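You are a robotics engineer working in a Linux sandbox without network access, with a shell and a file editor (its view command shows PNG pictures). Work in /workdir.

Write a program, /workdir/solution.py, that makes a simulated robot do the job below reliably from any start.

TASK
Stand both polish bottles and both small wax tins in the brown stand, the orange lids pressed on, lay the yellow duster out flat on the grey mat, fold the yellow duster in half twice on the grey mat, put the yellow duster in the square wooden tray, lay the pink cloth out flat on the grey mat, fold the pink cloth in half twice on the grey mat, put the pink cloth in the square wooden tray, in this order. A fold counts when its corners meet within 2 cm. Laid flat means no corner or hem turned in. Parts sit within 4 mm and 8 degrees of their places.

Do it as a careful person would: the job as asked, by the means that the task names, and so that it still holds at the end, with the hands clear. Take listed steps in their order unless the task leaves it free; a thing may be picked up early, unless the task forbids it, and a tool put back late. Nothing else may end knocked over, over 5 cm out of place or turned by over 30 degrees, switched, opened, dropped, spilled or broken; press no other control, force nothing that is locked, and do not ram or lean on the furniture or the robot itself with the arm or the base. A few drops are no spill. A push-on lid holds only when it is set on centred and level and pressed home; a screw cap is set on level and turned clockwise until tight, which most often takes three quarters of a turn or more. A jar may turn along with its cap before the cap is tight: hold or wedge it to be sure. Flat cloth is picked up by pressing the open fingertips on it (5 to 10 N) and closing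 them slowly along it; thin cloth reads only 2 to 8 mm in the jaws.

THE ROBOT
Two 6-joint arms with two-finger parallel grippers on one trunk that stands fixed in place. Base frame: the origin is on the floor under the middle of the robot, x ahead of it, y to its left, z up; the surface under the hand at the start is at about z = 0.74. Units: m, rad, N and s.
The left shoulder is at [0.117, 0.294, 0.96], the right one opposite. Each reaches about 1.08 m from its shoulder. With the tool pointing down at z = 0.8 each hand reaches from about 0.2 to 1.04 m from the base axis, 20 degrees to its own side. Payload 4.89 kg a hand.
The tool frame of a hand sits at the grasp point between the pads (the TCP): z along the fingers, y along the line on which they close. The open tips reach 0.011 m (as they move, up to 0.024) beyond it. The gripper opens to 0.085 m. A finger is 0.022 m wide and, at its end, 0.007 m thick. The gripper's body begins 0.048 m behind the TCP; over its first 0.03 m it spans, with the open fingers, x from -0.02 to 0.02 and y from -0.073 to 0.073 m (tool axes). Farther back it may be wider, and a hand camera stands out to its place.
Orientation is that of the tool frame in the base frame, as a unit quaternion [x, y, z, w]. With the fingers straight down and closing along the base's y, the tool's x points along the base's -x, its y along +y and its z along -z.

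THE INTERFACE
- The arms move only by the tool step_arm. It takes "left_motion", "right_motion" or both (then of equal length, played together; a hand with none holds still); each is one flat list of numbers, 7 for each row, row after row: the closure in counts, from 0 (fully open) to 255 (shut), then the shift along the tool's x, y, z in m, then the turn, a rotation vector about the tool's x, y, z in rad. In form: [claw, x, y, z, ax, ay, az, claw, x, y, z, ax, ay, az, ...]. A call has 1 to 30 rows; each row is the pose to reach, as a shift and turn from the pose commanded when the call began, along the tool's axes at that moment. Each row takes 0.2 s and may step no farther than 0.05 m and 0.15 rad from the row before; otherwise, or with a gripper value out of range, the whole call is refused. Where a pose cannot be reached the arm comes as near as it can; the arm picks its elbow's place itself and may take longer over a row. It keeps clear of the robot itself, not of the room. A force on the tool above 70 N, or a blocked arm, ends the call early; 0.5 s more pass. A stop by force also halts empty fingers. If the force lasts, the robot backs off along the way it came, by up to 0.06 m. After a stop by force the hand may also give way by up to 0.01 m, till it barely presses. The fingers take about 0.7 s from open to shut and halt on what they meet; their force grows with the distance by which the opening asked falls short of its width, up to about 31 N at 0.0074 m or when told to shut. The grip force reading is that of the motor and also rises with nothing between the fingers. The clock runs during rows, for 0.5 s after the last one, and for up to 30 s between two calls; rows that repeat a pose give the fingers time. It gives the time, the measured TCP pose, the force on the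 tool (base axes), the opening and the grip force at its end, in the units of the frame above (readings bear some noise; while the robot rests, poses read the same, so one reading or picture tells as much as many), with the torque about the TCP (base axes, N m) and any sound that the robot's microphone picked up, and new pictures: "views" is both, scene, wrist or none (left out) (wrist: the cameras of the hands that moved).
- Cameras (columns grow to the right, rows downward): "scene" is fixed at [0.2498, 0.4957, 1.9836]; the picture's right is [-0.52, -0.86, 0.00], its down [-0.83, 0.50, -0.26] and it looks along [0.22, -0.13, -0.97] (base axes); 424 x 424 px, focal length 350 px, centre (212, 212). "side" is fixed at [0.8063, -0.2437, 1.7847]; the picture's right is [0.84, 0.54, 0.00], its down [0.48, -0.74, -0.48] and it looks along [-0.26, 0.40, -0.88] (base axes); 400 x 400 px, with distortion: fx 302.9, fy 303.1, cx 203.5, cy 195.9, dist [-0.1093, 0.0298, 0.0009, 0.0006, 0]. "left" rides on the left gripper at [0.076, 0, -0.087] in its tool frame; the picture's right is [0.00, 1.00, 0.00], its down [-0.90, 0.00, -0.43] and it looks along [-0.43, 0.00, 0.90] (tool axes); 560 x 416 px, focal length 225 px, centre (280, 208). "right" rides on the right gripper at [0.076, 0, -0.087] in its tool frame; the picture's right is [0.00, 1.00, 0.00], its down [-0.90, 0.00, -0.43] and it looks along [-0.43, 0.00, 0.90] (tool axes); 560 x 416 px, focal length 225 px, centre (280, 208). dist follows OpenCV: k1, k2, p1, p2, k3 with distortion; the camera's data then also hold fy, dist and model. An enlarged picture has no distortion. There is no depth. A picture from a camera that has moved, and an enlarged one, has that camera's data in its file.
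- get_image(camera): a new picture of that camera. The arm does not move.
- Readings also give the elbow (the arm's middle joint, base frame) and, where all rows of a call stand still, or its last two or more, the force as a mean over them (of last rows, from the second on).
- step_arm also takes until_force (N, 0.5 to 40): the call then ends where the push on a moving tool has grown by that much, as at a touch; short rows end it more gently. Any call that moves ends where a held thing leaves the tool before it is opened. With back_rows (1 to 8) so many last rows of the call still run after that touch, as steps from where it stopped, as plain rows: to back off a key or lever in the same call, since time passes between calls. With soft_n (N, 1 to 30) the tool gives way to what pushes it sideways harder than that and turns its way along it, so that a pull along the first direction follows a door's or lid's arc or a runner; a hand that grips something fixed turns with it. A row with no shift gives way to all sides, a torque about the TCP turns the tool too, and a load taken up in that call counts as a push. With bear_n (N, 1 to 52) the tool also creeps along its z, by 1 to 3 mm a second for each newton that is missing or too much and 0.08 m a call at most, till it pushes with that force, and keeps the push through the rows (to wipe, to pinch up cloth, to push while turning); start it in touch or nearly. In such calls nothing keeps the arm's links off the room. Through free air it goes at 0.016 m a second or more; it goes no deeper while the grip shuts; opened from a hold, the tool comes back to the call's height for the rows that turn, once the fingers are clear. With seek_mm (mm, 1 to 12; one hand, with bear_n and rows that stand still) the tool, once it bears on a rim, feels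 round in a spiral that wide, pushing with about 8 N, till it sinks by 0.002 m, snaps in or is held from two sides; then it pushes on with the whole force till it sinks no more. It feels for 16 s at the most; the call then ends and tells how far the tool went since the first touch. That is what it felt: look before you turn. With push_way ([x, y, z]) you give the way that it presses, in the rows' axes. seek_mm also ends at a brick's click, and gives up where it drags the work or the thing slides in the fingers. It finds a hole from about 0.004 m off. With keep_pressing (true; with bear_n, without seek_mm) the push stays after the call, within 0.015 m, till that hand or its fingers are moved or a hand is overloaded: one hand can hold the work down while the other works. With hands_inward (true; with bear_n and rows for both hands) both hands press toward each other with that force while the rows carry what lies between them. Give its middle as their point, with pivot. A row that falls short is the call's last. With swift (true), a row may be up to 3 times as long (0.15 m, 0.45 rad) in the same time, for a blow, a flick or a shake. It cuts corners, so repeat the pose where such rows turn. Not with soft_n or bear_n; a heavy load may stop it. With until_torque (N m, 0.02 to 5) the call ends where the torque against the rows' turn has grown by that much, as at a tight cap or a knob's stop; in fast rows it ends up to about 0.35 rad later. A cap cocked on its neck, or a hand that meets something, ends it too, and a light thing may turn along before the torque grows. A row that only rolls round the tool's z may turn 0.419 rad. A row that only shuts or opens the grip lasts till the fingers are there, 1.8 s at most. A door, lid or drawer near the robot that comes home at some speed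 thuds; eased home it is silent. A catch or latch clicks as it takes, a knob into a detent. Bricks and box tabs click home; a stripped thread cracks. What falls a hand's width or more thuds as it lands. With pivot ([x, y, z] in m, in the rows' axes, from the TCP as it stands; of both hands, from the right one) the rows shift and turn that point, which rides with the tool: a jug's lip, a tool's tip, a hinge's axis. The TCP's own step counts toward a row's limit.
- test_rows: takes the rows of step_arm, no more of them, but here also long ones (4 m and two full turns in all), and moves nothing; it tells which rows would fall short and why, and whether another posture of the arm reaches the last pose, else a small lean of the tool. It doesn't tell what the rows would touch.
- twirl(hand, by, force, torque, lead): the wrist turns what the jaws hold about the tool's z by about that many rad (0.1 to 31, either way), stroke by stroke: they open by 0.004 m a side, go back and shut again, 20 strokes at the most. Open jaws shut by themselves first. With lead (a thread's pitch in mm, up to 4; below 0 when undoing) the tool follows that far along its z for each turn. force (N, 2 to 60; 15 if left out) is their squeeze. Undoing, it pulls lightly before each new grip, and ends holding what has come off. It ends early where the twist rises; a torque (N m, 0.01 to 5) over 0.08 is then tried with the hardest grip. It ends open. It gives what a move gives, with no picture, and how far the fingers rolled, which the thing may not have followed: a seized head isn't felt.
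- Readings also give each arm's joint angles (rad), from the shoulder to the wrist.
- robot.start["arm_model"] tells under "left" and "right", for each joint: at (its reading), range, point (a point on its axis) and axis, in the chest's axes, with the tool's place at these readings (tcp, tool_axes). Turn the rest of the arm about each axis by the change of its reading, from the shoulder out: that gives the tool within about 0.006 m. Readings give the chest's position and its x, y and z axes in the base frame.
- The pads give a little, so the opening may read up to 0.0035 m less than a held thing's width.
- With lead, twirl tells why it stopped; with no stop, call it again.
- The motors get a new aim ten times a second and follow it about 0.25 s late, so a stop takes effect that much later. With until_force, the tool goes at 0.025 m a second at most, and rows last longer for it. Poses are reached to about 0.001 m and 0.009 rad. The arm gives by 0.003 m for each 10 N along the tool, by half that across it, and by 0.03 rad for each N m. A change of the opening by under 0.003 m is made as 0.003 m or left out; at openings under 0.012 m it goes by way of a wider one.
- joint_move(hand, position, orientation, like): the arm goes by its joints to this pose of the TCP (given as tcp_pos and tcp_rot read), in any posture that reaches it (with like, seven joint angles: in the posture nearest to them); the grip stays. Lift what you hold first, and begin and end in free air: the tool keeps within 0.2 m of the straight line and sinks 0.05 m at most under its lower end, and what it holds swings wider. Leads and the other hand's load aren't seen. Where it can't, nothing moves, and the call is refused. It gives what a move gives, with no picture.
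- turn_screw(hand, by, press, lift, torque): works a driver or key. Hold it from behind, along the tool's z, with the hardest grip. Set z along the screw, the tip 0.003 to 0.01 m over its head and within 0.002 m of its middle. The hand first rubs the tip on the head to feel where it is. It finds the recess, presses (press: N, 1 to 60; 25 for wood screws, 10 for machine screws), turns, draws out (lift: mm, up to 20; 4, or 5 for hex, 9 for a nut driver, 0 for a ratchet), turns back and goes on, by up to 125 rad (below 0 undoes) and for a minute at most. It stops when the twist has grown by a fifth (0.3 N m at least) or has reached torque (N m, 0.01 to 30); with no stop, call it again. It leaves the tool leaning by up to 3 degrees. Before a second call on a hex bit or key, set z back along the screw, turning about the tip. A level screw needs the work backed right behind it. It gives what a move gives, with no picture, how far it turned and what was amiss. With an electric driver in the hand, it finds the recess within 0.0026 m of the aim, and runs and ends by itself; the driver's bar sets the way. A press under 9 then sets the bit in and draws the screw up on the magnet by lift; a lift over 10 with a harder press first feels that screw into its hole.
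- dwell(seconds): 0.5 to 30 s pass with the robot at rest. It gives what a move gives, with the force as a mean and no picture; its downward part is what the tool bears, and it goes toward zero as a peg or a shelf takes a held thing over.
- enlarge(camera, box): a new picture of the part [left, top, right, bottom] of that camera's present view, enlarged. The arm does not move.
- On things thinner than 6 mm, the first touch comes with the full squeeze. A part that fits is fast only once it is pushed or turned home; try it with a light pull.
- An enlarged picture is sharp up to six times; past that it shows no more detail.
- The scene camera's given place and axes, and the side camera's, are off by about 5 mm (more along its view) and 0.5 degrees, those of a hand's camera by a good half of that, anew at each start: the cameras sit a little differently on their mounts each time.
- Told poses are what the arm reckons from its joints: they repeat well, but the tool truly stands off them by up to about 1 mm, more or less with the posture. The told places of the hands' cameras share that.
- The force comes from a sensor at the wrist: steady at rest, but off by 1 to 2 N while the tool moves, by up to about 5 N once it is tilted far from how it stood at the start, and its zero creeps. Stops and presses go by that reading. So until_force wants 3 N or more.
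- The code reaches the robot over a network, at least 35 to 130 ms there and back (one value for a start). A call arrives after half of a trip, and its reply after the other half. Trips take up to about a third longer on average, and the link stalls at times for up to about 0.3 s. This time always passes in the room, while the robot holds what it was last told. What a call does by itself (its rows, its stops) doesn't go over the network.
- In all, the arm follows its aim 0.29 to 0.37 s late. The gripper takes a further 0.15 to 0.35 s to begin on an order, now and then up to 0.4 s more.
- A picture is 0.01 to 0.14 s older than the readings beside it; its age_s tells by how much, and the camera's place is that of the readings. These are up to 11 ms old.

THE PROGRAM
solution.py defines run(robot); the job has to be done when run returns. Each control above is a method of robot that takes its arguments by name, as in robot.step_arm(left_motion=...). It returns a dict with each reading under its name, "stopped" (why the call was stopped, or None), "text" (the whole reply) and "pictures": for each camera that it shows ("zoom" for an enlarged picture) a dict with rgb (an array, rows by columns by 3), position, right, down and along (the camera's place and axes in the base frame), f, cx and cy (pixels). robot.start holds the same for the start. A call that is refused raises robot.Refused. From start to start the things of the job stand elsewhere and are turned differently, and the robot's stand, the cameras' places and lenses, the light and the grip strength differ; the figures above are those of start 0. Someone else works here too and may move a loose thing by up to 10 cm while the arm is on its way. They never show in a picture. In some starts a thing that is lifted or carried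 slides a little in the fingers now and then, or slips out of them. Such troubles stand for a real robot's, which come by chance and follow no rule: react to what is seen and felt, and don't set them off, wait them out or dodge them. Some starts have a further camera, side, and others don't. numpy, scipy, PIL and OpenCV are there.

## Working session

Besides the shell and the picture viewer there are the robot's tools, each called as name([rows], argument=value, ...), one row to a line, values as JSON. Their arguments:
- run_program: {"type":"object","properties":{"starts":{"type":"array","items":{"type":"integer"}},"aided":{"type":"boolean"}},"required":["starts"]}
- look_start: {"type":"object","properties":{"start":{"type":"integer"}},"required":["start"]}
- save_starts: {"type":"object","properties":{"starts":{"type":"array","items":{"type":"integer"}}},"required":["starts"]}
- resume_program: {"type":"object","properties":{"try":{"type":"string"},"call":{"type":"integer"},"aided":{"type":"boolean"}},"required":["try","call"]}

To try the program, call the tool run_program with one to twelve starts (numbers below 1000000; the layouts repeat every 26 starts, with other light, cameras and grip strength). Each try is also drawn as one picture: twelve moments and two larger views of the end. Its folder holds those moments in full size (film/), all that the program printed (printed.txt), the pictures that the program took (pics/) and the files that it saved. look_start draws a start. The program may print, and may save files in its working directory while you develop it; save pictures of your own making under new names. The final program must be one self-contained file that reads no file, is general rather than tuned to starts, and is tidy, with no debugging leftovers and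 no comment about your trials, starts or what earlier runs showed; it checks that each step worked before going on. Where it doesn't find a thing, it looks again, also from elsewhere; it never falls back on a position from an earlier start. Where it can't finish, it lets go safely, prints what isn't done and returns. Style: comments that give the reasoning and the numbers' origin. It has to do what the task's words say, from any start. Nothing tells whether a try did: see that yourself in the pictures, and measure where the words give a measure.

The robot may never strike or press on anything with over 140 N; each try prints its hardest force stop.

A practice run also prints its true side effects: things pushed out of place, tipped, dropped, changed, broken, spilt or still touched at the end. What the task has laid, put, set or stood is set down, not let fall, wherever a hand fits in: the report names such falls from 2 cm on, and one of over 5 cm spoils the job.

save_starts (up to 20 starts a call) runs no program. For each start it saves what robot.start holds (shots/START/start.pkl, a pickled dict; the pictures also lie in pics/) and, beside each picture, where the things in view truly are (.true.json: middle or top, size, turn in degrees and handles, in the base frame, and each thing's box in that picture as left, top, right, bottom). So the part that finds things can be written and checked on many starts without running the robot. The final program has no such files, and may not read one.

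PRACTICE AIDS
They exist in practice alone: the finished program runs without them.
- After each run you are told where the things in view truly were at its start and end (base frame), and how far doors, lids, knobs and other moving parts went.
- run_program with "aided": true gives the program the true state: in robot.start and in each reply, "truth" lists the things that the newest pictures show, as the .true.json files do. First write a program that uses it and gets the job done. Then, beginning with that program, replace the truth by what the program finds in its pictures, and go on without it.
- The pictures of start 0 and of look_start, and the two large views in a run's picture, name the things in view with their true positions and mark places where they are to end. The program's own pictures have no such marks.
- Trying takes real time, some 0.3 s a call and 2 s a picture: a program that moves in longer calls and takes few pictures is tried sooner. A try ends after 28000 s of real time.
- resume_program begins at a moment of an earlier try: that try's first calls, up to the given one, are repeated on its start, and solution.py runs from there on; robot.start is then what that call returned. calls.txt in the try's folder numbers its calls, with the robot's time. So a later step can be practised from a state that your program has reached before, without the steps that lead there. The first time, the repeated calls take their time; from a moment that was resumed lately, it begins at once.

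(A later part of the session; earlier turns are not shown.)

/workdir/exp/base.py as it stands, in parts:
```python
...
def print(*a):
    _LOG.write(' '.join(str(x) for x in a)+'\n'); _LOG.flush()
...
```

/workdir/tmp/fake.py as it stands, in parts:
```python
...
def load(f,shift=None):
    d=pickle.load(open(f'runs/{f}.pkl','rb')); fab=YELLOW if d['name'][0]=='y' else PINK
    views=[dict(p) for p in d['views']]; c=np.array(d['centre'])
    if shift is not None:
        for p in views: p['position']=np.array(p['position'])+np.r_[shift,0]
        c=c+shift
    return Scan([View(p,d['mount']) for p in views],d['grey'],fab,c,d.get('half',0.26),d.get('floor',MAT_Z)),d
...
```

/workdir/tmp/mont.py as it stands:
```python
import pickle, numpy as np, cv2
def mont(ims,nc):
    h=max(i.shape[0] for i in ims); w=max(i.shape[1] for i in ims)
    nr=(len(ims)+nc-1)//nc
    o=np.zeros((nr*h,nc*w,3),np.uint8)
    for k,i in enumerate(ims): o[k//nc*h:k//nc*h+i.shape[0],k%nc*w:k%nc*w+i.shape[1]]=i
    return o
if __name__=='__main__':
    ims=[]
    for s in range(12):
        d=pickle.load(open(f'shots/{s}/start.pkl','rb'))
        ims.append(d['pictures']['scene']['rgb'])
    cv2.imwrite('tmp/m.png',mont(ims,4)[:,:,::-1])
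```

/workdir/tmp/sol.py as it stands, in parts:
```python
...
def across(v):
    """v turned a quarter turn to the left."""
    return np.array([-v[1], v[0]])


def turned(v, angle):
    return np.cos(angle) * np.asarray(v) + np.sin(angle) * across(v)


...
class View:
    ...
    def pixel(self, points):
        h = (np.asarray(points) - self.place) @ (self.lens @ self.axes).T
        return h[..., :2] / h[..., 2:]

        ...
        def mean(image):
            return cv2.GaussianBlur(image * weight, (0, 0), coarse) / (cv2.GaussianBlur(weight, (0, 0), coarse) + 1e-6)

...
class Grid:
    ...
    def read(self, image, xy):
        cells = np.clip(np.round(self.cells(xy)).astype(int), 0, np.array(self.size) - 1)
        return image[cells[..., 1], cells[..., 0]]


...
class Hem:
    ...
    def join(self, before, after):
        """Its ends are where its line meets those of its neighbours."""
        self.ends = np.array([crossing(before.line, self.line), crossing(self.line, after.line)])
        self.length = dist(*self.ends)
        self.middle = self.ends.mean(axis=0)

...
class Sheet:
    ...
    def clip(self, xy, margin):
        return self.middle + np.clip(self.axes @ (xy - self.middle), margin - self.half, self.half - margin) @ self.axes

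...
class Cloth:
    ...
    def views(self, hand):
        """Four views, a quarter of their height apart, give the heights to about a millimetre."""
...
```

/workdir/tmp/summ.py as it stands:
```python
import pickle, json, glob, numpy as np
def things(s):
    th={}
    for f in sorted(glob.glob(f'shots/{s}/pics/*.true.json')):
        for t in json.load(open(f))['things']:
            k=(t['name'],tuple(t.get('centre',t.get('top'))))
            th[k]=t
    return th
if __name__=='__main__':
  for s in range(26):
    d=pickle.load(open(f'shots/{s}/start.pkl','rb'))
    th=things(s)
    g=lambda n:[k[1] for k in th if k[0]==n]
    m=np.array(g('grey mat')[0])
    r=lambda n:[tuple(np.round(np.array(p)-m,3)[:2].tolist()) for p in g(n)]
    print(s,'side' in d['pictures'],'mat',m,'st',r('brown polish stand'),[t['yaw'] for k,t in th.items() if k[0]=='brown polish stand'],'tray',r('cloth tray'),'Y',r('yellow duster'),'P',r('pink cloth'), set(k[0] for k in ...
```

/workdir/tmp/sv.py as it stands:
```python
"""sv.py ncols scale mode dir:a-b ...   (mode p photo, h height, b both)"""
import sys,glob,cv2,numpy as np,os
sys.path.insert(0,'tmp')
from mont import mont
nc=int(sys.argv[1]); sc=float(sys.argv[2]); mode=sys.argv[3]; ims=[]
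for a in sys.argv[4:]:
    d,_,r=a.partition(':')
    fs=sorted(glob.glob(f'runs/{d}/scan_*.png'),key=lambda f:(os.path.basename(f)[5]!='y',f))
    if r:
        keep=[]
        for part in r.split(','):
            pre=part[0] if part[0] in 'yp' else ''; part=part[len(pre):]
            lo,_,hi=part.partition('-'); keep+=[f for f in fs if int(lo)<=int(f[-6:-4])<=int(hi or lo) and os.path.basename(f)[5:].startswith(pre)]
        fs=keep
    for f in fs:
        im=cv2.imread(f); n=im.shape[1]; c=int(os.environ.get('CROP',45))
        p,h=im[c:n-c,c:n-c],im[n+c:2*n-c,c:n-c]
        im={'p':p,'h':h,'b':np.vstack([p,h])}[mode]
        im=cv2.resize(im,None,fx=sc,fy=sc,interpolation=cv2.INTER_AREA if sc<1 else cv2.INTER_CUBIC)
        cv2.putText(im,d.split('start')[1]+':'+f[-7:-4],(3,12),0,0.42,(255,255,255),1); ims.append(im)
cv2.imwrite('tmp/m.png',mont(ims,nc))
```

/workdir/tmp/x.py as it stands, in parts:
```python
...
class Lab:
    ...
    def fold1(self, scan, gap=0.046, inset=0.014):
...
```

```bash
cd /workdir; cat exp/h1.py; ls exp/h*
```

```text
class Over:
    """end-carry folds"""
    def __init__(self, L):
        self.L, self.rig, self.hands, self.c = L, L.rig, L.hands, L.c

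    def truth(self, h, box=(130, 80, 430, 302)):
        im = self.rig.look(h, box).rgb[:, :, ::-1]
        cv2.imwrite('snap_%02d.png' % self.L.n, im); self.L.n += 1
        return np.array(next(t for t in self.rig.truth if t['name'] == self.c.fabric.name)['own_corners'])

    def tell(self, tag, plan, both=False):
        H = list(plan.starts); rig = self.rig
        if both and len(H) > 1: self.truth(H[0])
        t = self.truth(H[-1])
        ax = np.array([[*plan.pull, 0], [*across(plan.pull), 0], [0, 0, 1]]).T
        mm = lambda p: ((np.asarray(p) - self.origin) @ ax * 1000).round().astype(int).tolist()
        note('@', tag, rig.state['time'], [rig.gap(h) for h in H], 'tips', [mm(self.hands.tips(h)[:3]) for h in H], 'c', mm(t))

    def plans(self, grips, targets, depth, S):
        """grips and targets (where the held hem points go), two lists"""
        pair = len(grips) - 1
        for hands in ([HANDS, HANDS[::-1]] if pair else [(LEFT,), (RIGHT,)]):
            G, T = dict(zip(hands, grips)), dict(zip(hands, targets))
            edges = {h: g.xy - (depth - g.gap / 2) * g.inward for h, g in G.items()}
            pull = unit(np.mean([T[h] - edges[h] for h in G], axis=0))
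            for apart in (0, 0.2, 0.35)[:1 + 2 * pair]:
                mid = np.mean([g.xy for g in grips], axis=0)
                ways = [self.hands.pinch_poses(h, g, 0, -apart * unit(g.xy - mid)) for h, g in G.items()]
                for starts in itertools.product(*ways):
                    plan = Plan(G, dict(zip(G, starts)), {}, {}, pull, tip=S['tip'])
                    for h, q in plan.starts.items():
                        out = S.get('out', pull)
                        a, b = edges[h] + depth * G[h].inward, T[h] - (depth + S.get('short', 0)) * out
                        turn = wrap(bearing(out) - bearing(G[h].inward))
                        R = dist(a, b) / 2
                        pts = []
                        for u, z, share in S.get('curve', ((-0.75, 0.42, 0), (-0.35, 0.78, 0), (0.1, 0.92, 0.3), (0.5, 0.72, 0.7), (0.8, 0.42, 1), (0.94, 0.2, 1), (1, 0, 1))):
                            t = (u + 1) / 2
                            pts.append(tipped(pose(a + t * (b - a), MAT_Z + max(z * R, S.get('z', 0.012)), q[3] + t * turn, q[4:] + G[h].tilt * G[h].inward), -share * S['tip'] * pull))
                        plan.up[h], plan.down[h] = pts[:3], pts[3:]
                    yield apart, plan

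    def close(self, starts, grips, S):
        rig, hands = self.rig, self.hands
        g0, h0, force = next(iter(grips.values())).gap, S.get('h', 0.0), S.get('force', 6)
        def rows(h, gaps, up=0.0, follow=S.get('follow', 0)):
            gn = rig.opening[h]
            mid = backed(rig.pose(h), -tip_reach(gn)); low = mid[2] - sole(mid, gn)[0]
            out = []
            for g in gaps:
                q = shifted(mid, follow * (gn - g) / 2 * grips[h].inward)
                q[4:] += h0 * (1 / (max(g, S.get('least', 0.008)) + 0.007) - 1 / (max(gn, S.get('least', 0.008)) + 0.007)) * grips[h].inward
                q[2] = low + sole(q, g)[0] + up
                out.append(np.r_[backed(q, tip_reach(g)), g])
            return out
        stop = S.get('stop', 0.0)
        n = int((g0 - max(stop, 0.008)) / S.get('rate', 0.004)) + 2
        rig.move({h: rows(h, [*np.linspace(g0, max(stop, 0.008), n)[1:], *([] if stop else [0.003, 0, 0])]) for h in starts}, despite_loss=True, bear_n=force)
        note('   closed', [(rig.gap(h), rig.force(h)[2], np.round(rig.state[h + '_ft_torque'], 2).tolist(), round(float(hands.tips(h)[2] - MAT_Z), 4)) for h in starts])
        if stop:
            if S.get('look'): self.truth(list(starts)[0], (190, 150, 370, 284))
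            up = 0.0005 * force + S.get('ease', 0.001)
            rig.move({h: [np.r_[raised(rig.pose(h), up), gap] for gap in (stop, stop, 0, 0)] for h in starts}, despite_loss=True)

    def pinch(self, plan, S):
        rig, hands = self.rig, self.hands; grip = next(iter(plan.grips.values()))
        hands.hover(plan, grip.gap); hands.press(plan.starts, grip.force)
        if S.get('verbose'): self.tell('pressed', plan)
        self.close(plan.starts, plan.grips, S)
        hands.go({h: [shifted(raised(hands.tips(h), z), z / 3 * plan.pull) for z in (0.004, 0.008, 0.012, 0.02)] for h in plan.starts})
        self.tell('lifted', plan, True)

    def release(self, plan, S):
        rig, hands, H = self.rig, self.hands, list(plan.starts)
        rig.move({h: raised(rig.pose(h), 0.004) for h in H}, S.get('open', 0.016), despite_loss=True)
        if S.get('verbose'): self.tell('opened', plan)
        rig.move({h: [backed(rig.pose(h), 0.02) + np.r_[0.012 * plan.pull, 0, 0, 0, 0], backed(rig.pose(h), 0.05) + np.r_[0.02 * plan.pull, 0, 0, 0, 0]] for h in H}, step=0.008, despite_loss=True)
        self.tell('gone', plan, True)
        rig.withdraw(H, 0.06)

    def fold(self, scan, outward, runs, S):
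        """carries the side that faces outward onto the opposite one; runs: from its first end (<0: from the last)"""
        c, hands = self.c, self.hands
        k = c.side(scan, outward); hem, far = scan.hems[k], scan.hems[(k + 2) % 4]
        depth = S.get('depth', 0.029)
        runs = [r % hem.length for r in runs]
        grips = [edge_grip(hem.at(r), hem.inward, depth, tilt=-S.get('h', 0) / (depth + 0.014), force=S.get('force', 6)) for r in runs]
        targets = [far.at(far.length - r * far.length / hem.length) for r in runs]
        S['out'] = -far.inward
        self.origin = np.r_[np.mean(targets, axis=0), MAT_Z]
        plan = hands.easiest(self.plans(grips, targets, depth, S))
        note('OVER', S, list(plan.starts), plan.pull.round(2), [q[3:].round(2) for q in plan.starts.values()])
        self.pinch(plan, S)
        hands.go(plan.up, 0.02)
        if S.get('verbose'): self.tell('apex', plan)
        hands.go(plan.down, 0.015); self.tell('laid', plan, True)
        self.release(plan, S)
        c.place = self.origin[:2] - dist(hem.middle, far.middle) / 4 * plan.pull
        return c.scan()
exp/h1.py
exp/h2.py
exp/h3.py
exp/h4.py
exp/h5.py
```

```bash
cd /workdir; export PYTHONPATH=$PYTHONPATH:tmp; grep -h FOLD runs/072_start159/log.txt runs/077_start213/log.txt; cat > tmp/g3.py <<'E'
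"""layers in canonical order"""
import sys,glob,re,ast,pickle,numpy as np
rot=lambda v,a: np.array([np.cos(a)*v[0]-np.sin(a)*v[1],np.sin(a)*v[0]+np.cos(a)*v[1]])
R=[]
for run in sys.argv[1:]:
  for d in sorted(glob.glob('runs/%s_*'%run)):
    L=open(d+'/log.txt').read().replace('array','').split('\n'); act=None; upper=None; order=None
    for l in L:
        if re.match('FOLD|STOW|SHIFT|ALIGN',l):
            act=l.split()[0]; line=l; gaps=None
        elif l.startswith('TROUBLE'):
            if act in('FOLD1','FOLD2'): act=None
            elif act: act+='x'
        elif re.match('[A-Z]{3}',l): act=None
        elif l.startswith('  lifted') and act: gaps=[round(x[0]*1000,1) for x in ast.literal_eval(l[l.index('['):])]
        elif l.startswith('scan') and '[[' in l:
            c=np.array(ast.literal_eval(l[l.index('[['):])); w=l.split()
            if act and act!='SHIFT':
                p=pickle.load(open('%s/scan_%s%02d.pkl'%(d,w[1],int(w[2])),'rb')); u=np.array(p['open_side'],float); v=np.array([-u[1],u[0]])
                if act[:4]=='FOLD':
                    turn=float(re.search(r'(\S+) \[\(\[',line)[1]); tip=float(re.search(r'tip (\S+)',line)[1])
                    lead=(prev[:,:2]-prev[:,:2].mean(0))@rot(-u,-turn)>0
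                if act=='FOLD1':
                    upper=~lead
                    if upper.sum()!=2: upper=None
                    else:
                        ups=np.flatnonzero(upper); s=''
                        for a in sorted(ups,key=lambda a:c[a,:2]@v):
                            b=min(np.flatnonzero(lead),key=lambda b:np.linalg.norm(c[a]-c[b]))
                            s+=' (%3d,%3d z%2d/%2d)'%(*((c[a,:2]-c[b,:2])@np.array([u,v]).T*1000).round(),c[a,2]*1000-742,c[b,2]*1000-742)
                        print(d[-3:],w[1]+w[2].ljust(2),'F1 tip',tip,'top-bottom',s,'pull',(-u).round(1),'turn',turn)
                elif upper is not None:
                    if act=='FOLD2':
                        order=[np.flatnonzero((upper==a)&(lead==b))[0] for a,b in ((1,1),(0,1),(0,0),(1,0))]
                        ax=rot(-u,-turn); before=((prev[order[0],:2]-prev[order[1],:2])@ax*1000,-(prev[order[3],:2]-prev[order[2],:2])@ax*1000)
                        sv=np.sign((c[:,:2].mean(0)-np.array(p['centre']))@v)
                    sv=np.sign((c[:,:2].mean(0)-np.array(p['centre']))@v)
                    q=(c[order,:2]-c[:,:2].mean(0))@np.array([u,v*sv]).T*1000
                    xy=np.linalg.norm(q[:,None]-q,axis=2).max()
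                    print(d[-3:],w[1]+w[2].ljust(2),'   ',act.ljust(6),'u',' '.join('%3d'%x for x in q[:,0].round()),' v',' '.join('%3d'%x for x in q[:,1].round()),' z',' '.join('%2d'%x for x in (c[order,2]*1000-p['floor']*1000).round()),' xy %2d'%xy,gaps,
                          'tip %.2f d12 %3d d43 %3d d32 %3d pull %s'%(tip,q[0,0]-q[1,0]-before[0],q[3,0]-q[2,0]-before[1],q[2,0]-q[1,0],(-u).round(1)) if act=='FOLD2' else '')
            prev=c; act=None
E
python3 tmp/g3.py 072 077
```

```text
FOLD1 tip 1.1 span 0.263 [-0.71  0.71] -0.78 [array([0., 0.]), array([-0.,  0.])]
FOLD2 hump 0.036 tip 1.1 span 0.11 right 0.75 [array([ 0.25, -0.25]), array([-0.25,  0.25])]
FOLD1 tip 1.1 span 0.265 [-0.71  0.71] 0.79 [array([ 0., -0.]), array([0., 0.])]
FOLD2 hump 0.05 tip 1.1 span 0.11 right 0.8 [array([ 0.24, -0.25]), array([-0.24,  0.25])]
FOLD1 tip 1.1 curls [4, 4, 2, 0] upper [4, 0] [-0.71  0.71] -0.79 [array([0., 0.]), array([-0.,  0.])]
FOLD2 tip 0.85 excess 0.0 [-1.  0.] -0.05 [array([ 0.01, -0.35]), array([-0.  ,  0.13])]
UNFOLD 0.161
UNFOLD 0.154
UNFOLD 0.145
FOLD1 tip 1.1 curls [4, 2, 12, 1] upper [12, 1] [-0.71  0.71] 0.79 [array([0., 0.]), array([0., 0.])]
FOLD2 tip 0.85 excess 0.0 [-1.  0.] -0.06 [array([ 0.  , -0.35]), array([-0.  ,  0.13])]
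UNFOLD 0.163
158 y9  F1 tip 0.85 top-bottom  ( -1, 14 z 3/ 1) ( -1,  6 z14/ 1) pull [-1.  0.] turn 1.52
158 y11     FOLD2  u -28  -3  19  13  v   5   1  -9   2  z  1  2  1 11  xy 49 [4.1, 4.1] tip 0.85 d12 -10 d43 -11 d32  22 pull [-1.  0.]
159 y5  F1 tip 1.1 top-bottom  (-10,  7 z 5/ 7) ( -6,  2 z 4/ 5) pull [-0.7  0.7] turn -0.78
159 y6      FOLD2  u -12   2   9   0  v   3   3  -6   2  z  1  1  5  7  xy 22 [3.6, 12.4] tip 1.10 d12  -6 d43 -11 d32   7 pull [-0. -1.]
159 y8      STOW   u  -2   0   3  -1  v  -2   3  -4   2  z  1  2  6  7  xy  7 [3.6] 
159 p5  F1 tip 1.1 top-bottom  ( -4, -8 z 8/ 9) ( -9, -9 z 9/ 4) pull [-0.7  0.7] turn 0.79
159 p6      FOLD2  u  -3   0  13  -9  v   4   2  -4  -2  z  1  2  9 14  xy 22 [4.0, 10.0] tip 1.10 d12 -10 d43 -12 d32  13 pull [-0. -1.]
160 y9  F1 tip 1.1 top-bottom  ( -7, -4 z13/11) (-14,-16 z14/ 1) pull [0. 1.] turn -0.01
160 y10     FOLD2  u -11   2  19  -9  v   6   5  -3  -9  z  1  1  1 19  xy 31 [3.3, 4.4] tip 1.10 d12 -17 d43 -12 d32  16 pull [-0.7  0.7]
160 y12     STOW   u  -5   4  12 -12  v   6   6  -3  -9  z  1  1  1 20  xy 24 [3.0] 
161 y6  F1 tip 1.1 top-bottom  ( -8,  8 z 5/ 5) ( -2,  5 z 3/ 1) pull [-0.7  0.7] turn 0.9
161 y15 F1 tip 1.1 top-bottom  ( -7,  4 z 8/ 4) ( -5,  1 z 2/ 1) pull [-0.7  0.7] turn -0.78
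161 y23 F1 tip 1.1 top-bottom  ( -4,  2 z 9/ 6) ( -1, -1 z 6/ 2) pull [-0.7  0.7] turn -0.8
163 y7  F1 tip 1.1 top-bottom  ( -5, -2 z 2/ 2) (-14,-14 z17/ 1) pull [0. 1.] turn 0.03
163 y8      FOLD2  u  -7   5   5  -4  v   6   4   1 -11  z  1  1  3 22  xy 17 [3.8, 4.5] tip 1.10 d12 -13 d43   4 d32   0 pull [-0.7  0.7]
163 y10     STOWx  u  -6   4   5  -3  v   5   4   2 -11  z  1  2  3 23  xy 17 [2.6] 
163 y11     STOWx  u  -4   6   7  -9  v   7   6   3 -15  z  1  2  3 22  xy 25 [1.9] 
163 y12     STOW   u   4   7   9 -19  v   3   3   1  -7  z  1  3  5 22  xy 29 [3.2] 
166 y14 F1 tip 0.85 top-bottom  (-18,  3 z23/ 4) (  0,  4 z13/10) pull [-0. -1.] turn -1.59
166 y15     FOLD2  u -19   4  11   4  v  14   0   1 -16  z  1  1  8 26  xy 37 [4.3, 4.0] tip 0.60 d12 -26 d43  -4 d32   7 pull [-1.  0.]
167 y18 F1 tip 0.85 top-bottom  (  0,  7 z14/ 1) ( 13, 20 z 8/ 1) pull [-0. -1.] turn 0.01
167 y19     FOLD2  u   0 -11  15  -5  v  11  -9  -4   3  z  1  5  1 17  xy 26 [9.5, 3.5] tip 1.10 d12  -8 d43 -12 d32  26 pull [-0.7  0.7]
174 y10 F1 tip 1.1 top-bottom  ( -4,  4 z 3/ 1) ( -6,  2 z 6/ 8) pull [-0.7  0.7] turn -0.81
174 y11     FOLD2  u -13  -7  24  -4  v   1   4 -10   7  z  3  8  4 10  xy 38 [7.6, 4.8] tip 1.10 d12  -1 d43 -30 d32  31 pull [-0. -1.]
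175 y5  F1 tip 0.85 top-bottom  ( -2, -3 z 4/ 1) ( -6, -6 z20/10) pull [-0. -1.] turn -1.56
175 y6      FOLD2  u -15   6  13  -4  v  19  -1 -14  -5  z  1  1  4  9  xy 43 [4.8, 3.6] tip 1.10 d12 -15 d43 -19 d32   6 pull [-0.7  0.7]
175 y12 F1 tip 0.85 top-bottom  ( -3,  1 z 8/ 1) (  3,  0 z16/12) pull [-0. -1.] turn 0.01
175 y13     FOLD2  u  -5   3   6  -5  v   0   5  -3  -2  z  1  1  3 10  xy 11 [5.2, 10.4] tip 1.10 d12  -8 d43 -10 d32   3 pull [0. 1.]
176 y7  F1 tip 1.1 top-bottom  (-15,  8 z11/ 2) ( -4,  5 z 6/ 7) pull [-0.7  0.7] turn 0.75
176 y9      FOLD2  u -17   6   9   4  v   1   1  -5   2  z  4  2 13 13  xy 26 [7.5, 6.0] tip 0.85 d12 -15 d43  -9 d32   3 pull [-0. -1.]
176 y11     STOW   u  -6   3   2   1  v   0   2  -3   0  z  1  3  9  9  xy  8 [3.9] 
179 y6  F1 tip 1.1 top-bottom  (  2, -1 z 3/ 1) ( -6, -7 z 7/ 1) pull [-0. -1.] turn -1.55
179 y7      FOLD2  u -11   7   1   3  v   2   2  -4  -1  z  1  1  3  4  xy 18 [4.4, 4.0] tip 1.10 d12 -11 d43   0 d32  -5 pull [-0.7  0.7]
179 y9      STOW   u  -4   4   0   0  v   0   4  -4   1  z  1  3  4  7  xy  8 [3.6] 
183 y7  F1 tip 1.1 top-bottom  ( -4, -9 z 2/ 1) ( -9,-11 z16/ 6) pull [0. 1.] turn -1.54
183 y8      FOLD2  u  -2   8  10 -16  v   7  -1  -5  -2  z  2  4  8 17  xy 25 [4.9, 6.5] tip 1.10 d12 -18 d43 -14 d32   2 pull [-0.7  0.7]
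183 y11     STOWx  u  -2   7   9 -14  v   8   0  -4  -4  z  2  4  8 19  xy 23 [2.3] 
183 y12     STOWx  u   0   9  10 -19  v   9   0  -4  -5  z  2  4 10 18  xy 28 [2.3] 
183 y13     STOW   u   3  10  12 -26  v  17   8  -4 -21  z  4  7 13 17  xy 47 [4.0] 
208 y35 F1 tip 1.1 top-bottom  ( -6, -6 z11/ 1) ( -8,-12 z11/ 9) pull [-0.7  0.7] turn -0.78
208 y37     FOLD2  u  -9   8   1   1  v  -3  -1   1   4  z  1  1  4 16  xy 17 [5.2, 3.6] tip 0.85 d12  -5 d43  -5 d32  -7 pull [-0. -1.]
208 y39     ALIGN  u  -7   6   0   1  v  -2  -1   0   2  z  1  1  5 18  xy 13 [7.2] 
209 y9  F1 tip 1.1 top-bottom  ( -5, -4 z10/ 1) ( -7, -6 z 4/ 1) pull [0. 1.] turn -1.64
209 y10     FOLD2  u  -9  -2  15  -5  v   6   2  -6  -1  z  6  9  1 10  xy 26 [3.6, 4.8] tip 0.85 d12 -10 d43 -14 d32  17 pull [-1.  0.]
209 y12     ALIGN  u  -8  -2  14  -5  v   7   2  -6  -4  z  6  9  1 10  xy 25 [3.6] 
209 y36 F1 tip 1.1 top-bottom  ( -2,  9 z 6/ 1) (  1, 11 z 6/ 9) pull [0. 1.] turn 0.0
210 y13 F1 tip 0.85 top-bottom  ( -3, 12 z 9/ 7) ( 12, 18 z20/ 1) pull [-1.  0.] turn 1.54
210 y15     FOLD2  u   3  -6  13  -8  v   5 -15   6   5  z  1  5 10 18  xy 27 [4.4, 3.6] tip 0.60 d12  -9 d43  -9 d32  19 pull [-1.  0.]
210 y17     ALIGN  u   5  -4  11 -12  v   6 -14   4   3  z  1  6 13 16  xy 23 [3.2] 
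210 y18     STOW   u  11  -4   9 -16  v   7 -12   4   1  z  1  6 13 17  xy 26 [3.2] 
210 p12 F1 tip 0.85 top-bottom  (  3, 13 z 4/13) ( -2,  5 z 8/ 1) pull [-1.  0.] turn 1.56
210 p14     FOLD2  u  -4   0  14  -9  v  -6  -5   2   8  z  1  2 15  7  xy 24 [10.4, 3.6] tip 0.60 d12 -10 d43 -11 d32  14 pull [-1.  0.]
210 p16     ALIGNx u  -3   0  15 -12  v  -5  -5   2   8  z  1  2 16  6  xy 27 [2.4] 
210 p17     ALIGNx u  -3   1  16 -14  v  -4  -4   2   6  z  1  2 16  6  xy 29 [2.0] 
210 p18     ALIGN  u  -2   1  17 -16  v   1   0   4  -5  z  1  3 14  8  xy 34 [3.2] 
211 y8  F1 tip 1.1 top-bottom  ( -9,  5 z 5/ 5) ( -6, -6 z13/ 1) pull [-0.7  0.7] turn -0.76
211 y10     FOLD2  u  -4   4   2  -3  v  -7  -5  14  -1  z  1  1  4  8  xy 21 [4.7, 3.6] tip 1.10 d12  -2 d43   0 d32  -2 pull [-0. -1.]
211 y12     ALIGN  u  -2   6   3  -7  v  -7  -6  12   0  z  1  1  4  8  xy 20 [3.1] 
211 y40 F1 tip 1.1 top-bottom  (-12,  6 z 6/ 8) (  0,  0 z11/ 1) pull [-0.7  0.7] turn -0.8
212 y12 F1 tip 1.1 top-bottom  ( -7, -4 z 9/ 1) ( -1, -7 z13/ 5) pull [0. 1.] turn -0.05
212 y13     FOLD2  u -13   8  10  -5  v   8  -5  -7   3  z  1  8 12 16  xy 27 [4.2, 7.2] tip 1.10 d12 -24 d43  -8 d32   2 pull [-0.7  0.7]
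212 y15     ALIGN  u -14   7  11  -4  v   8  -4  -6   3  z  1  7 10 17  xy 28 [4.2] 
213 y4  F1 tip 1.1 top-bottom  ( -8,  4 z 3/ 1) ( -6,  7 z 1/ 1) pull [-0.7  0.7] turn -0.79
213 y6      FOLD2  u -14  12   0   2  v   3   2  -2  -2  z  1  1  4  5  xy 26 [11.9, 4.6] tip 0.85 d12 -21 d43  -3 d32 -11 pull [-1.  0.]
213 y8      ALIGNx u  -8  16   4 -12  v   2   1  -4   1  z  1  1  4  4  xy 28 [2.4] 
213 y9      ALIGN  u  -3  16   6 -19  v   0   2  -3   0  z  1  1  4  4  xy 35 [3.2] 
213 y20 F1 tip 1.1 top-bottom  (-15,  8 z15/10) ( -4,  4 z 8/ 6) pull [-0.7  0.7] turn 0.79
213 y22     FOLD2  u -34   5  15  14  v  -5   7  -3   0  z  1  1  5  5  xy 49 [6.6, 8.0] tip 0.85 d12 -31 d43  -5 d32  10 pull [-1.  0.]
213 y24     ALIGNx u -31   5  16  11  v  -6   7  -2   2  z  1  1  8  7  xy 47 [2.4] 
213 y25     ALIGN  u -27   5  16   6  v  -9   7  -3   5  z  1  1 11  6  xy 43 [3.2] 
214 y15 F1 tip 1.1 top-bottom  (-11,  7 z 8/ 4) (  8, 13 z 5/ 1) pull [-0.7  0.7] turn -0.8
214 y17     FOLD2  u  -9  13  -1  -1  v   2   2  -8   3  z  1  1  4  7  xy 22 [4.0, 4.3] tip 0.85 d12 -15 d43 -12 d32 -14 pull [-1.  0.]
214 y19     ALIGN  u  -6  13  -2  -5  v   2   2  -9   5  z  1  1  4  7  xy 19 [3.6] 
215 y6  F1 tip 1.1 top-bottom  (-11, -1 z 3/ 1) (  0,  1 z13/11) pull [-0. -1.] turn -1.62
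215 y7      FOLD2  u  -4   3   1   1  v   4   4   1  -8  z  1  1  7  8  xy 13 [4.4, 3.2] tip 1.10 d12  -8 d43  -1 d32  -1 pull [-0.7  0.7]
215 y9      ALIGN  u  -1   6  -2  -4  v   4   3   0  -8  z  1  1  7 10  xy 14 [11.2] 
215 y16 F1 tip 1.1 top-bottom  ( -3, -7 z 5/ 6) (-10, -7 z 4/ 2) pull [0. 1.] turn -0.03
215 y17     FOLD2  u  -1   1   7  -6  v  -6  -7  10   3  z  1  2  1  8  xy 18 [4.0, 4.8] tip 1.10 d12  -9 d43  -5 d32   5 pull [-0.7  0.7]
215 y19     ALIGNx u  -2   1  10 -10  v  -2  -3   9  -4  z  1  2  1  8  xy 24 [2.0] 
215 y20     ALIGNx u  -2   1  10 -10  v  -1  -2   8  -5  z  1  2  1  8  xy 24 [2.4] 
215 y21     ALIGN  u  -1   2   9  -9  v  -1  -3   7  -3  z  1  2  3  9  xy 20 [3.2] 
216 y19 F1 tip 1.1 top-bottom  (-11, 13 z16/ 1) ( -2,  5 z12/ 3) pull [-0.7  0.7] turn 0.75
216 y21     FOLD2  u -28  16   5   8  v  -6  -4   4   6  z  1  2  5 16  xy 45 [4.1, 4.1] tip 0.85 d12 -33 d43  -1 d32 -11 pull [-1.  0.]
216 y23     ALIGN  u -24  15   3   6  v  -8  -3   4   7  z  1  1  5 18  xy 40 [3.5] 
216 y33 F1 tip 1.1 top-bottom  (-18,  8 z22/ 6) (  5, 13 z16/ 1) pull [-0.7  0.7] turn -0.8
227 y10 F1 tip 0.85 top-bottom  ( 13,-20 z20/ 1) ( -6, -5 z 7/ 4) pull [-0. -1.] turn -0.03
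227 y11     FOLD2  u  -3  12 -12   4  v   4   6 -11   2  z  1  4  4 19  xy 29 [4.4, 4.4] tip 1.10 d12  -9 d43  -3 d32 -24 pull [-0.7  0.7]
227 y13     ALIGN  u   0  14 -14   0  v   4   6 -12   2  z  1  4  4 20  xy 33 [3.1] 
231 y8  F1 tip 1.1 top-bottom  (  6,-19 z 6/ 1) ( -9, -9 z 4/ 3) pull [-0. -1.] turn -0.03
231 y9      FOLD2  u   4 -10  11  -4  v   5  -7   3  -1  z  1  4 14  8  xy 23 [4.9, 3.5] tip 1.10 d12  -5 d43  -6 d32  21 pull [0. 1.]
231 y11     ALIGN  u   4 -11  11  -4  v   6  -7   2  -2  z  1  4 14  8  xy 23 [6.7] 
231 y23 F1 tip 1.1 top-bottom  (  3,-20 z 5/ 1) (-17,-28 z 3/ 1) pull [0. 1.] turn 0.05
231 y24     FOLD2  u   7   0  14 -22  v   5  -5   3  -2  z  1 11 19  8  xy 37 [3.5, 4.9] tip 1.10 d12 -12 d43  -7 d32  14 pull [-0.7  0.7]
231 y26     ALIGN  u   7   1  14 -22  v   6  -5   5  -6  z  1 11 20  8  xy 37 [3.2] 
```

```bash
cd /workdir; export PYTHONPATH=$PYTHONPATH:tmp; python3 - <<'E'
import re,glob,ast
for s in (208,210,211,227):
    L=open(f'runs/077_start{s}/log.txt').read().split('\n'); o=[]
    for i,l in enumerate(L):
        if l.startswith('scan'):
            w=l.split(); z=[round(c[2]*1000-742) for c in ast.literal_eval(l[l.index('[['):])]; tag=w[1]+w[2]+' o'+w[8]+' z'+str(z).replace(' ','')
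            a=float(w[6])/0.0923
        if l.startswith('  flaws') and a>0.94:
            nxt=next(x for x in L[i:] if re.match('[A-Z]{3}',x)).split()
            o.append(tag+' '+str([(round(d*1000),t) for d,t in ast.literal_eval(re.sub(r'np.float64','',l[l.index('['):]))]).replace(' ','')+nxt[0][0]+('f' if 'flip' in nxt else ''))
    print(s,' | '.join(o))
E
python3 tmp/sv.py 5 0.62 p 077_start208:y7-16
```

```text
208 y6 o0.99 z[1,1,1,2] [(24,141)]I | y7 o0.98 z[1,1,1,2] [(22,124)]P | y8 o0.99 z[7,1,1,1] [(20,154)]D | y9 o0.99 z[7,1,1,1] [(17,153)]I | y10 o0.99 z[7,1,1,1] [(19,160)]Pf | y11 o0.99 z[1,11,3,16] [(17,111)]I | y12 o0.99 z[1,18,3,16] [(16,115),(13,-27)]D | y13 o0.99 z[1,18,3,16] [(17,134),(13,-31)]D | y14 o0.99 z[1,18,3,16] [(17,117),(13,-19)]I | y15 o1.00 z[1,18,3,12] [(16,110)]P | y16 o0.98 z[1,18,3,8] [(17,109)]I | y17 o0.98 z[1,18,3,8] [(17,110)]P | y18 o1.00 z[1,18,1,12] [(17,-157),(11,46)]D | y19 o0.99 z[1,18,1,12] [(18,-157),(9,53)]I | y20 o0.99 z[1,18,1,9] [(17,-153)]Pf | y21 o0.99 z[10,2,6,3] [(21,-47)]D | y22 o0.99 z[10,2,5,3] [(22,-40)]I | y23 o0.99 z[10,1,5,3] [(15,-28)]P | y24 o1.00 z[10,1,7,6] [(15,-30),(13,143)]D | y25 o1.00 z[10,1,6,6] [(15,-41),(11,147)]D | y26 o1.00 z[10,1,7,6] [(15,-40),(14,138)]I | y28 o0.98 z[10,1,6,5] [(14,-35),(13,148)]P | y29 o0.99 z[10,1,5,4] [(15,-34)]D | y30 o1.00 z[10,1,5,4] [(17,-29)]I | y31 o0.99 z[10,1,5,4] [(17,-28)]Pf | y32 o1.00 z[1,17,1,11] [(15,44),(12,-152)]D | y33 o1.00 z[1,17,1,11] [(13,43)]I
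210 y4 o0.98 z[2,6,11,1] [(15,-32)]D | y5 o0.98 z[3,6,11,1] [(15,-32)]I | y6 o0.98 z[3,2,11,1] [(9,-39)]P | y7 o0.99 z[2,7,9,1] [(12,50)]D | y8 o0.98 z[1,7,9,1] [(11,47)]I | y9 o0.98 z[1,6,9,1] [(9,54)]Pf | y10 o0.98 z[15,7,1,16] [(16,22)]D | y11 o0.99 z[16,9,1,16] [(16,16)]I | p6 o0.98 z[7,1,1,9] [(17,-154)]D | p7 o0.99 z[8,1,1,9] [(18,-156)]I | p8 o0.99 z[8,1,1,9] [(19,-158)]P | p9 o0.99 z[5,1,1,7] [(18,-152)]D
211 y6 o0.97 z[1,1,1,1] [(21,12),(20,7)]D | y18 o0.94 z[7,19,1,1] [(31,60),(15,-29)]D | y19 o0.95 z[8,6,1,1] [(24,53),(19,-45),(18,-128)]I | y20 o0.95 z[6,4,1,1] [(24,37),(20,-124)]P | y21 o0.98 z[7,18,2,1] [(16,157),(13,-39)]D | y22 o0.96 z[5,7,3,1] [(21,-31),(20,-39),(16,144)]D | y23 o0.98 z[7,19,4,1] [(14,141)]I | y24 o0.97 z[7,19,4,1] [(16,142),(12,38),(12,-18)]D | y25 o0.97 z[8,18,3,1] [(15,121),(15,-35),(12,26)]I | y26 o0.97 z[8,15,3,1] [(15,143)]Pf | y27 o0.98 z[11,4,11,12] [(17,146)]I | y28 o0.98 z[11,4,11,17] [(14,135),(13,27)]D | y29 o0.97 z[11,4,11,17] [(18,133)]D | y30 o0.98 z[11,4,11,17] [(14,16),(13,138),(13,-107)]I | y31 o0.99 z[9,1,11,17] [(16,130)]P | y32 o0.99 z[1,4,10,17] [(14,27),(12,-136)]D | y33 o0.97 z[1,4,10,17] [(17,-138),(14,29)]D | y34 o0.98 z[1,5,10,17] [(13,-136),(13,25)]I | y35 o0.98 z[1,2,10,18] [(16,-140)]P | y36 o0.98 z[7,3,10,22] [(12,-37)]D | y37 o0.99 z[6,3,10,22] [(16,-38)]I | y38 o0.99 z[6,2,10,22] [(13,-60)]Pf
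227 y4 o0.96 z[1,3,1,13] [(30,-43),(17,2)]D | y5 o0.98 z[3,3,1,18] [(25,-39)]I | y6 o0.99 z[4,3,1,18] [(21,-15)]P | y7 o0.99 z[3,1,4,18] [(20,-17)]D | y8 o0.99 z[3,1,3,18] [(21,-17)]I | y23 o0.98 z[1,8,9,12] [(25,159),(20,-39)]D | y24 o0.98 z[1,8,9,12] [(29,155),(17,-32)]D | y25 o0.97 z[1,8,9,12] [(27,154),(17,-41)]I | y26 o0.97 z[1,8,7,16] [(18,140),(18,-33)]Pf | y27 o0.97 z[14,12,6,1] [(24,29),(14,-9),(13,-137)]D | y28 o0.97 z[14,12,6,1] [(22,34),(13,-36),(13,-124)]D | y29 o0.97 z[14,12,6,1] [(24,25),(14,-132),(13,-1)]I | y30 o0.98 z[12,12,6,1] [(20,17)]P | y31 o0.99 z[12,17,1,1] [(20,21),(11,-144)]D | y32 o0.97 z[12,16,1,1] [(18,30),(11,-149)]D | y33 o0.99 z[12,18,1,1] [(20,20),(13,-132)]I | y34 o0.98 z[12,15,1,1] [(22,23)]P
```

View /workdir/tmp/m.png

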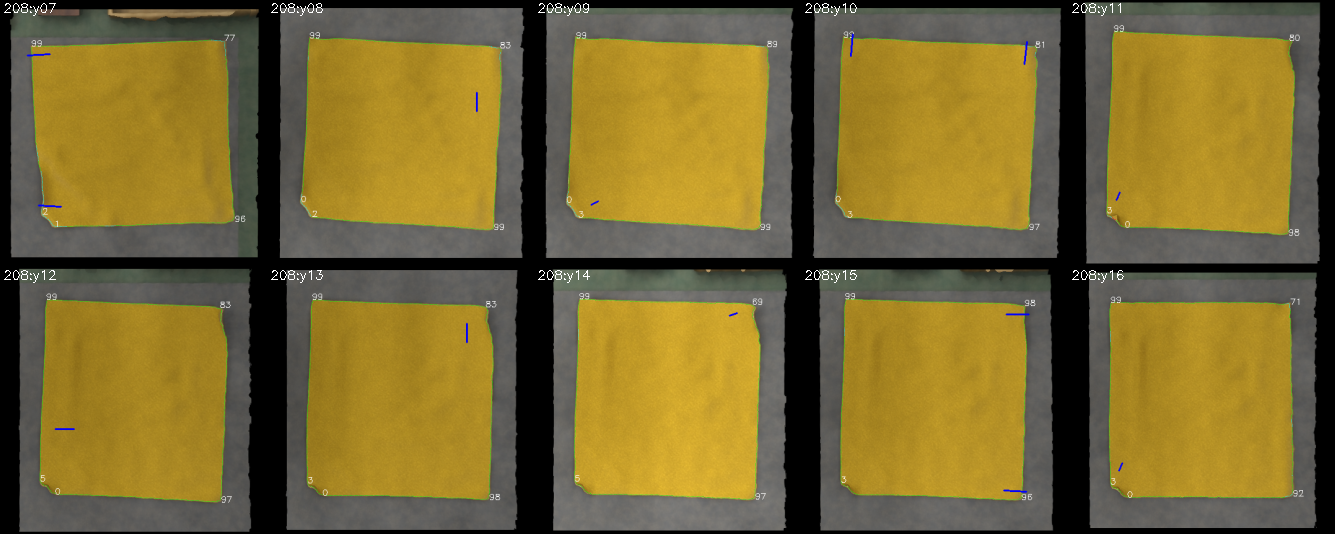

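```bash
cd /workdir; export PYTHONPATH=$PYTHONPATH:tmp; cat > tmp/t42.py <<'E'
"""collect packets with canonical layer order"""
from fake import *
import ast
rot=lambda v,a: turned(np.asarray(v,float),a)
out=[]
for run in sys.argv[2:]:
  for n,d in enumerate(sorted(glob.glob('runs/%s_*'%run))):
    if n%2!=int(sys.argv[1]): continue
    L=open(d+'/log.txt').read().replace('array','').split('\n'); act=None; upper=None; order=None; rec={}; state=0
    for l in L:
        if re.match('FOLD|STOW|SHIFT|ALIGN',l): act=l.split()[0]; line=l; gaps=None
        elif l.startswith('TROUBLE'):
            if act in('FOLD1','FOLD2'): act=None
            elif act: act+='x'
        elif re.match('[A-Z]{3}',l): act=None
        elif l.startswith('  lifted') and act: gaps=[round(x[0]*1000,1) for x in ast.literal_eval(l[l.index('['):])]
        elif l.startswith('scan') and '[[' in l:
            c=np.array(ast.literal_eval(l[l.index('[['):])); w=l.split(); f='%s/scan_%s%02d'%(d[5:],w[1],int(w[2]))
            if act:
                sc,p=load(f); u=np.array(p['open_side'],float)
                if act[:4]=='FOLD':
                    turn=float(re.search(r'(\S+) \[\(\[',line)[1]); tip=float(re.search(r'tip (\S+)',line)[1])
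                    lead=(prev[:,:2]-prev[:,:2].mean(0))@rot(-u,-turn)>0
                if act=='FOLD1':
                    upper=~lead; order=None; flat=(load(pf)[0],prev); first=f
                if act=='FOLD2':
                    order=[np.flatnonzero((upper==a)&(lead==b))[0] for a,b in ((1,1),(0,1),(0,0),(1,0))]
                out.append(dict(f=f,act=act,scan=sc,c=c,u=u,upper=upper,order=order,gaps=gaps,tip=tip,flat=flat if act=='FOLD1' else None,first=first,turn=turn,floor=p['floor']))
            prev=c; act=None; pf=f
for o in out:
    for s in [o['scan']]+([o['flat'][0]] if o['flat'] else []): s.tips
pickle.dump(out,open('tmp/fold%s.pkl'%sys.argv[1],'wb'))
E
(python3 tmp/t42.py 0 072 077 & python3 tmp/t42.py 1 072 077; wait); ls -la tmp/fold*.pkl; cat src/20_camera.py | sed -n 1,140p
```

```text
-rw-r--r-- 1 agent agent 350702276 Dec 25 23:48 tmp/fold0.pkl
-rw-r--r-- 1 agent agent 415921393 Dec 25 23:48 tmp/fold1.pkl


# ---------------------------------------------------------------------------------------------
# Pictures
# ---------------------------------------------------------------------------------------------
CAMERA_AT = np.array([0.076, 0, -0.087])                                # in the tool's axes
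CAMERA_AXES = np.array([[0, 1, 0], [-0.903, 0, -0.43], [-0.43, 0, 0.903]])  # right, down, along
CLEAR_SIGHT = np.array([-0.14, 0, 0.99])    # meets the bench midway in the view above the fingers


class View:
    """A picture with its camera. mount corrects a hand camera: turn and shift in its own axes."""

    def __init__(self, picture, mount=None):
        self.picture = picture
        self.rgb = picture['rgb']
        self.on_hand = mount is not None
        self.axes = np.array([picture['right'], picture['down'], picture['along']], float)
        self.place = np.array(picture['position'], float)
        if self.on_hand:
            self.place = self.place + mount[3:] @ self.axes
            self.axes = Rotation.from_rotvec(mount[:3]).as_matrix() @ self.axes
        # The told centre counts from the picture's edge, array indices from a pixel's middle.
        self.lens = np.array([[picture['f'], 0, picture['cx'] - 0.5],
                              [0, picture.get('fy', picture['f']), picture['cy'] - 0.5], [0, 0, 1]])

    def pixel(self, points):
        h = (np.asarray(points) - self.place) @ (self.lens @ self.axes).T
        return h[..., :2] / h[..., 2:]

    def ray(self, pixels):
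        pixels = np.asarray(pixels, float)
        h = np.concatenate([pixels, np.ones(pixels.shape[:-1] + (1,))], axis=-1)
        return h @ np.linalg.inv(self.lens @ self.axes).T

    def ground(self, pixels, z):
        """Where the pixels' rays meet the level z (x and y only)."""
        d = self.ray(pixels)
        return self.place[:2] + d[..., :2] * (z - self.place[2]) / d[..., 2:]

    def free(self):
        """1 where the hand's own open fingers cannot be in the picture."""
        v, u = np.indices(self.rgb.shape[:2])
        x = np.abs(u - self.lens[0, 2]) / self.lens[0, 0]
        y = (v - self.lens[1, 2]) / self.lens[1, 1]
        free = (y < 0.13) | ((x < 0.26) & (y < 0.62)) | ((x > 0.64) & (y < 0.40))
        return (free | (not self.on_hand)).astype(np.float32)

    def chroma(self, grey=(100, 100, 100)):
        """log(R/G), log(B/G) and log(G), each against the given grey: free of cast and exposure."""
        log = np.log((cv2.GaussianBlur(self.rgb.astype(np.float32), (0, 0), 0.7) + 2)
                     / (np.asarray(grey, np.float32) + 2))
        return log[..., 0] - log[..., 1], log[..., 2] - log[..., 1], log[..., 1]

    def grain(self, part=None, fine=0.7, coarse=6.0):
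        """Texture between two sizes in pixels, at even contrast; only within part, if given."""
        g = cv2.GaussianBlur(np.log(self.rgb.astype(np.float32).sum(axis=2) + 10), (0, 0), fine)
        weight = np.ones_like(g) if part is None else cv2.erode(np.float32(part), np.ones((5, 5), np.uint8))

        def mean(image):
            return cv2.GaussianBlur(image * weight, (0, 0), coarse) / (cv2.GaussianBlur(weight, (0, 0), coarse) + 1e-6)

        g -= mean(g)
        return weight * g / np.sqrt(mean(g * g) + 1e-5)


class Grid:
    """A map of part of the bench: columns run along x, rows along y."""

    def __init__(self, centre, half, cell):
        self.cell = cell
        self.origin = np.asarray(centre)[:2] - half
        self.size = tuple(int(n) for n in np.ceil(2 * np.broadcast_to(half, 2) / cell))

    def xy(self, cells):
        return self.origin + self.cell * np.asarray(cells, float)

    def cells(self, xy):
        return (np.asarray(xy) - self.origin) / self.cell

    def points(self):
        return self.xy(np.dstack(np.meshgrid(np.arange(self.size[0]), np.arange(self.size[1]))))

    def draw(self, view, image, z):
        """The view's image as it would lie on the level z, or on a map of heights."""
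        if np.ndim(z):
            pixels = view.pixel(np.dstack([self.points(), z])).astype(np.float32)
            return cv2.remap(image, pixels, None, cv2.INTER_LINEAR)
        plane = np.column_stack([[self.cell, 0, 0], [0, self.cell, 0], [*self.origin, z] - view.place])
        return cv2.warpPerspective(image, view.lens @ view.axes @ plane, self.size,
                                   flags=cv2.INTER_LINEAR | cv2.WARP_INVERSE_MAP)

    def read(self, image, xy):
        cells = np.clip(np.round(self.cells(xy)).astype(int), 0, np.array(self.size) - 1)
        return image[cells[..., 1], cells[..., 0]]


def peak_shift(before, top, after):
    """Where a parabola through three samples peaks, in steps from the middle one."""
    return np.clip(0.5 * (before - after) / np.minimum(before - 2 * top + after, -1e-9), -1, 1)


def find_box(grid, patch, half, band):
    """The middle and the long axis (within 30 degrees of y) of the rectangle that has the patch
    in a band inside its edge and none in a band outside; None if even the best fits poorly."""
    n = int((np.hypot(*half) + 1.5 * band) / grid.cell)
    cells = grid.cell * np.dstack(np.meshgrid(*[np.arange(-n, n + 1)] * 2))
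    best = (0, None, None)
    for angle in np.pi / 2 + np.radians(np.arange(-30, 31, 1.5)):
        out = (np.abs(cells @ np.array([way(angle), across(way(angle))]).T) - half).max(axis=2)
        inside, ring = (out < 0) & (out > -band), (out > 0) & (out < band)
        _, score, _, cell = cv2.minMaxLoc(cv2.filter2D(patch, -1, inside / inside.sum() - ring / ring.sum()))
        best = max(best, (score, grid.xy(cell), way(angle)), key=lambda b: b[0])
    note('box', best)  # dev
    return best[1:] if best[0] > 0.4 else None


def find_mat(views):
    """The mat's middle: where a band inside its rim is grey and a band outside is bench green."""
    grid = Grid((0.7, 0.15), np.array([0.7, 0.9]), 0.004)
    inner, band = np.round(MAT_HALF / grid.cell).astype(int), 6
    weight, green = 0, 0
    for view in views:
        red, blue, _ = view.chroma()
        index = np.where(np.abs(red - blue) < 0.3, -(red + blue) / 2, 0)
        seen = grid.draw(view, view.free(), MAT_Z)
        green += seen * grid.draw(view, np.clip(index, 0, 0.15).astype(np.float32), MAT_Z)
        weight += seen
    green = green / np.maximum(weight, 1)

    def box(grow):
        return cv2.boxFilter(green, -1, tuple(int(n) for n in 2 * (inner + grow) + 1), normalize=False,
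                             borderType=cv2.BORDER_CONSTANT)

    score = (box(band) - 2 * box(0) + box(-band)) / (4 * band * inner.sum())
    _, best, _, cell = cv2.minMaxLoc(score)
    note('mat', grid.xy(cell), best)  # dev
    # A clean rim scores 0.12; a single green edge elsewhere scores a quarter of that.
    return grid.xy(cell) if best > 0.045 else None
```

```bash
cd /workdir; export PYTHONPATH=$PYTHONPATH:tmp; cat > tmp/t43.py <<'E'
from fake import *
D=sorted(pickle.load(open('tmp/fold0.pkl','rb'))+pickle.load(open('tmp/fold1.pkl','rb')),key=lambda o:o['f'])
P=[o for o in D if o['act']=='FOLD2'][-16:]
tiles=[]
for o in P:
    sc=o['scan']; c=o['c'][o['order']]; m=c[:,:2].mean(0); u=o['u']; v=across(u)*np.sign((m-sc.middle)@across(u))
    n=200; s=(np.arange(n)-n*0.72)*0.0005
    pts=m+s[None,:,None]*u+s[:,None,None]*v
    z=sc.grid.read(cv2.GaussianBlur(np.maximum(sc.height,0).astype('f4'),(0,0),2),pts)+sc.floor
    ims=[]
    for view in sc.views:
        px=view.pixel(np.dstack([pts,z])).astype('f4'); ims.append(cv2.remap(view.rgb,px,None,cv2.INTER_CUBIC).astype('f4'))
    g=np.mean(ims,axis=0); lum=np.log(g.sum(2)+10); lum=np.clip((lum-np.median(lum[:120,:120]))*600+170,0,255).astype('u1')
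    a=cv2.cvtColor(lum,cv2.COLOR_GRAY2BGR)
    h=sc.grid.read(sc.height,pts); b=cv2.applyColorMap(np.clip((h+0.002)/0.028*255,0,255).astype('u1'),cv2.COLORMAP_TURBO)
    for i,p in enumerate(c):
        x=tuple(int(t) for t in ((p[:2]-m)@np.array([u,v]).T/0.0005+n*0.72))
        for im in (a,b): cv2.circle(im,x,2,[(255,0,0),(0,200,0),(0,200,255),(0,0,255)][i],-1)
        cv2.putText(b,str(i+1),(x[0]+3,x[1]+3),0,0.4,(255,255,255),1)
    cv2.putText(a,o['f'][9:12]+o['f'][-3:],(2,12),0,0.45,(255,0,0),1)
    tiles.append(np.hstack([a,b]))
print(sc.views[0].rgb.shape, sc.views[0].lens[0,0]/(sc.views[0].place[2]-sc.floor))
cv2.imwrite('tmp/m.png',np.vstack([np.hstack(tiles[i:i+4]) for i in range(0,16,4)]))
E
python3 tmp/t43.py
```

```text
(416, 560, 3) 1421.085657192924
```

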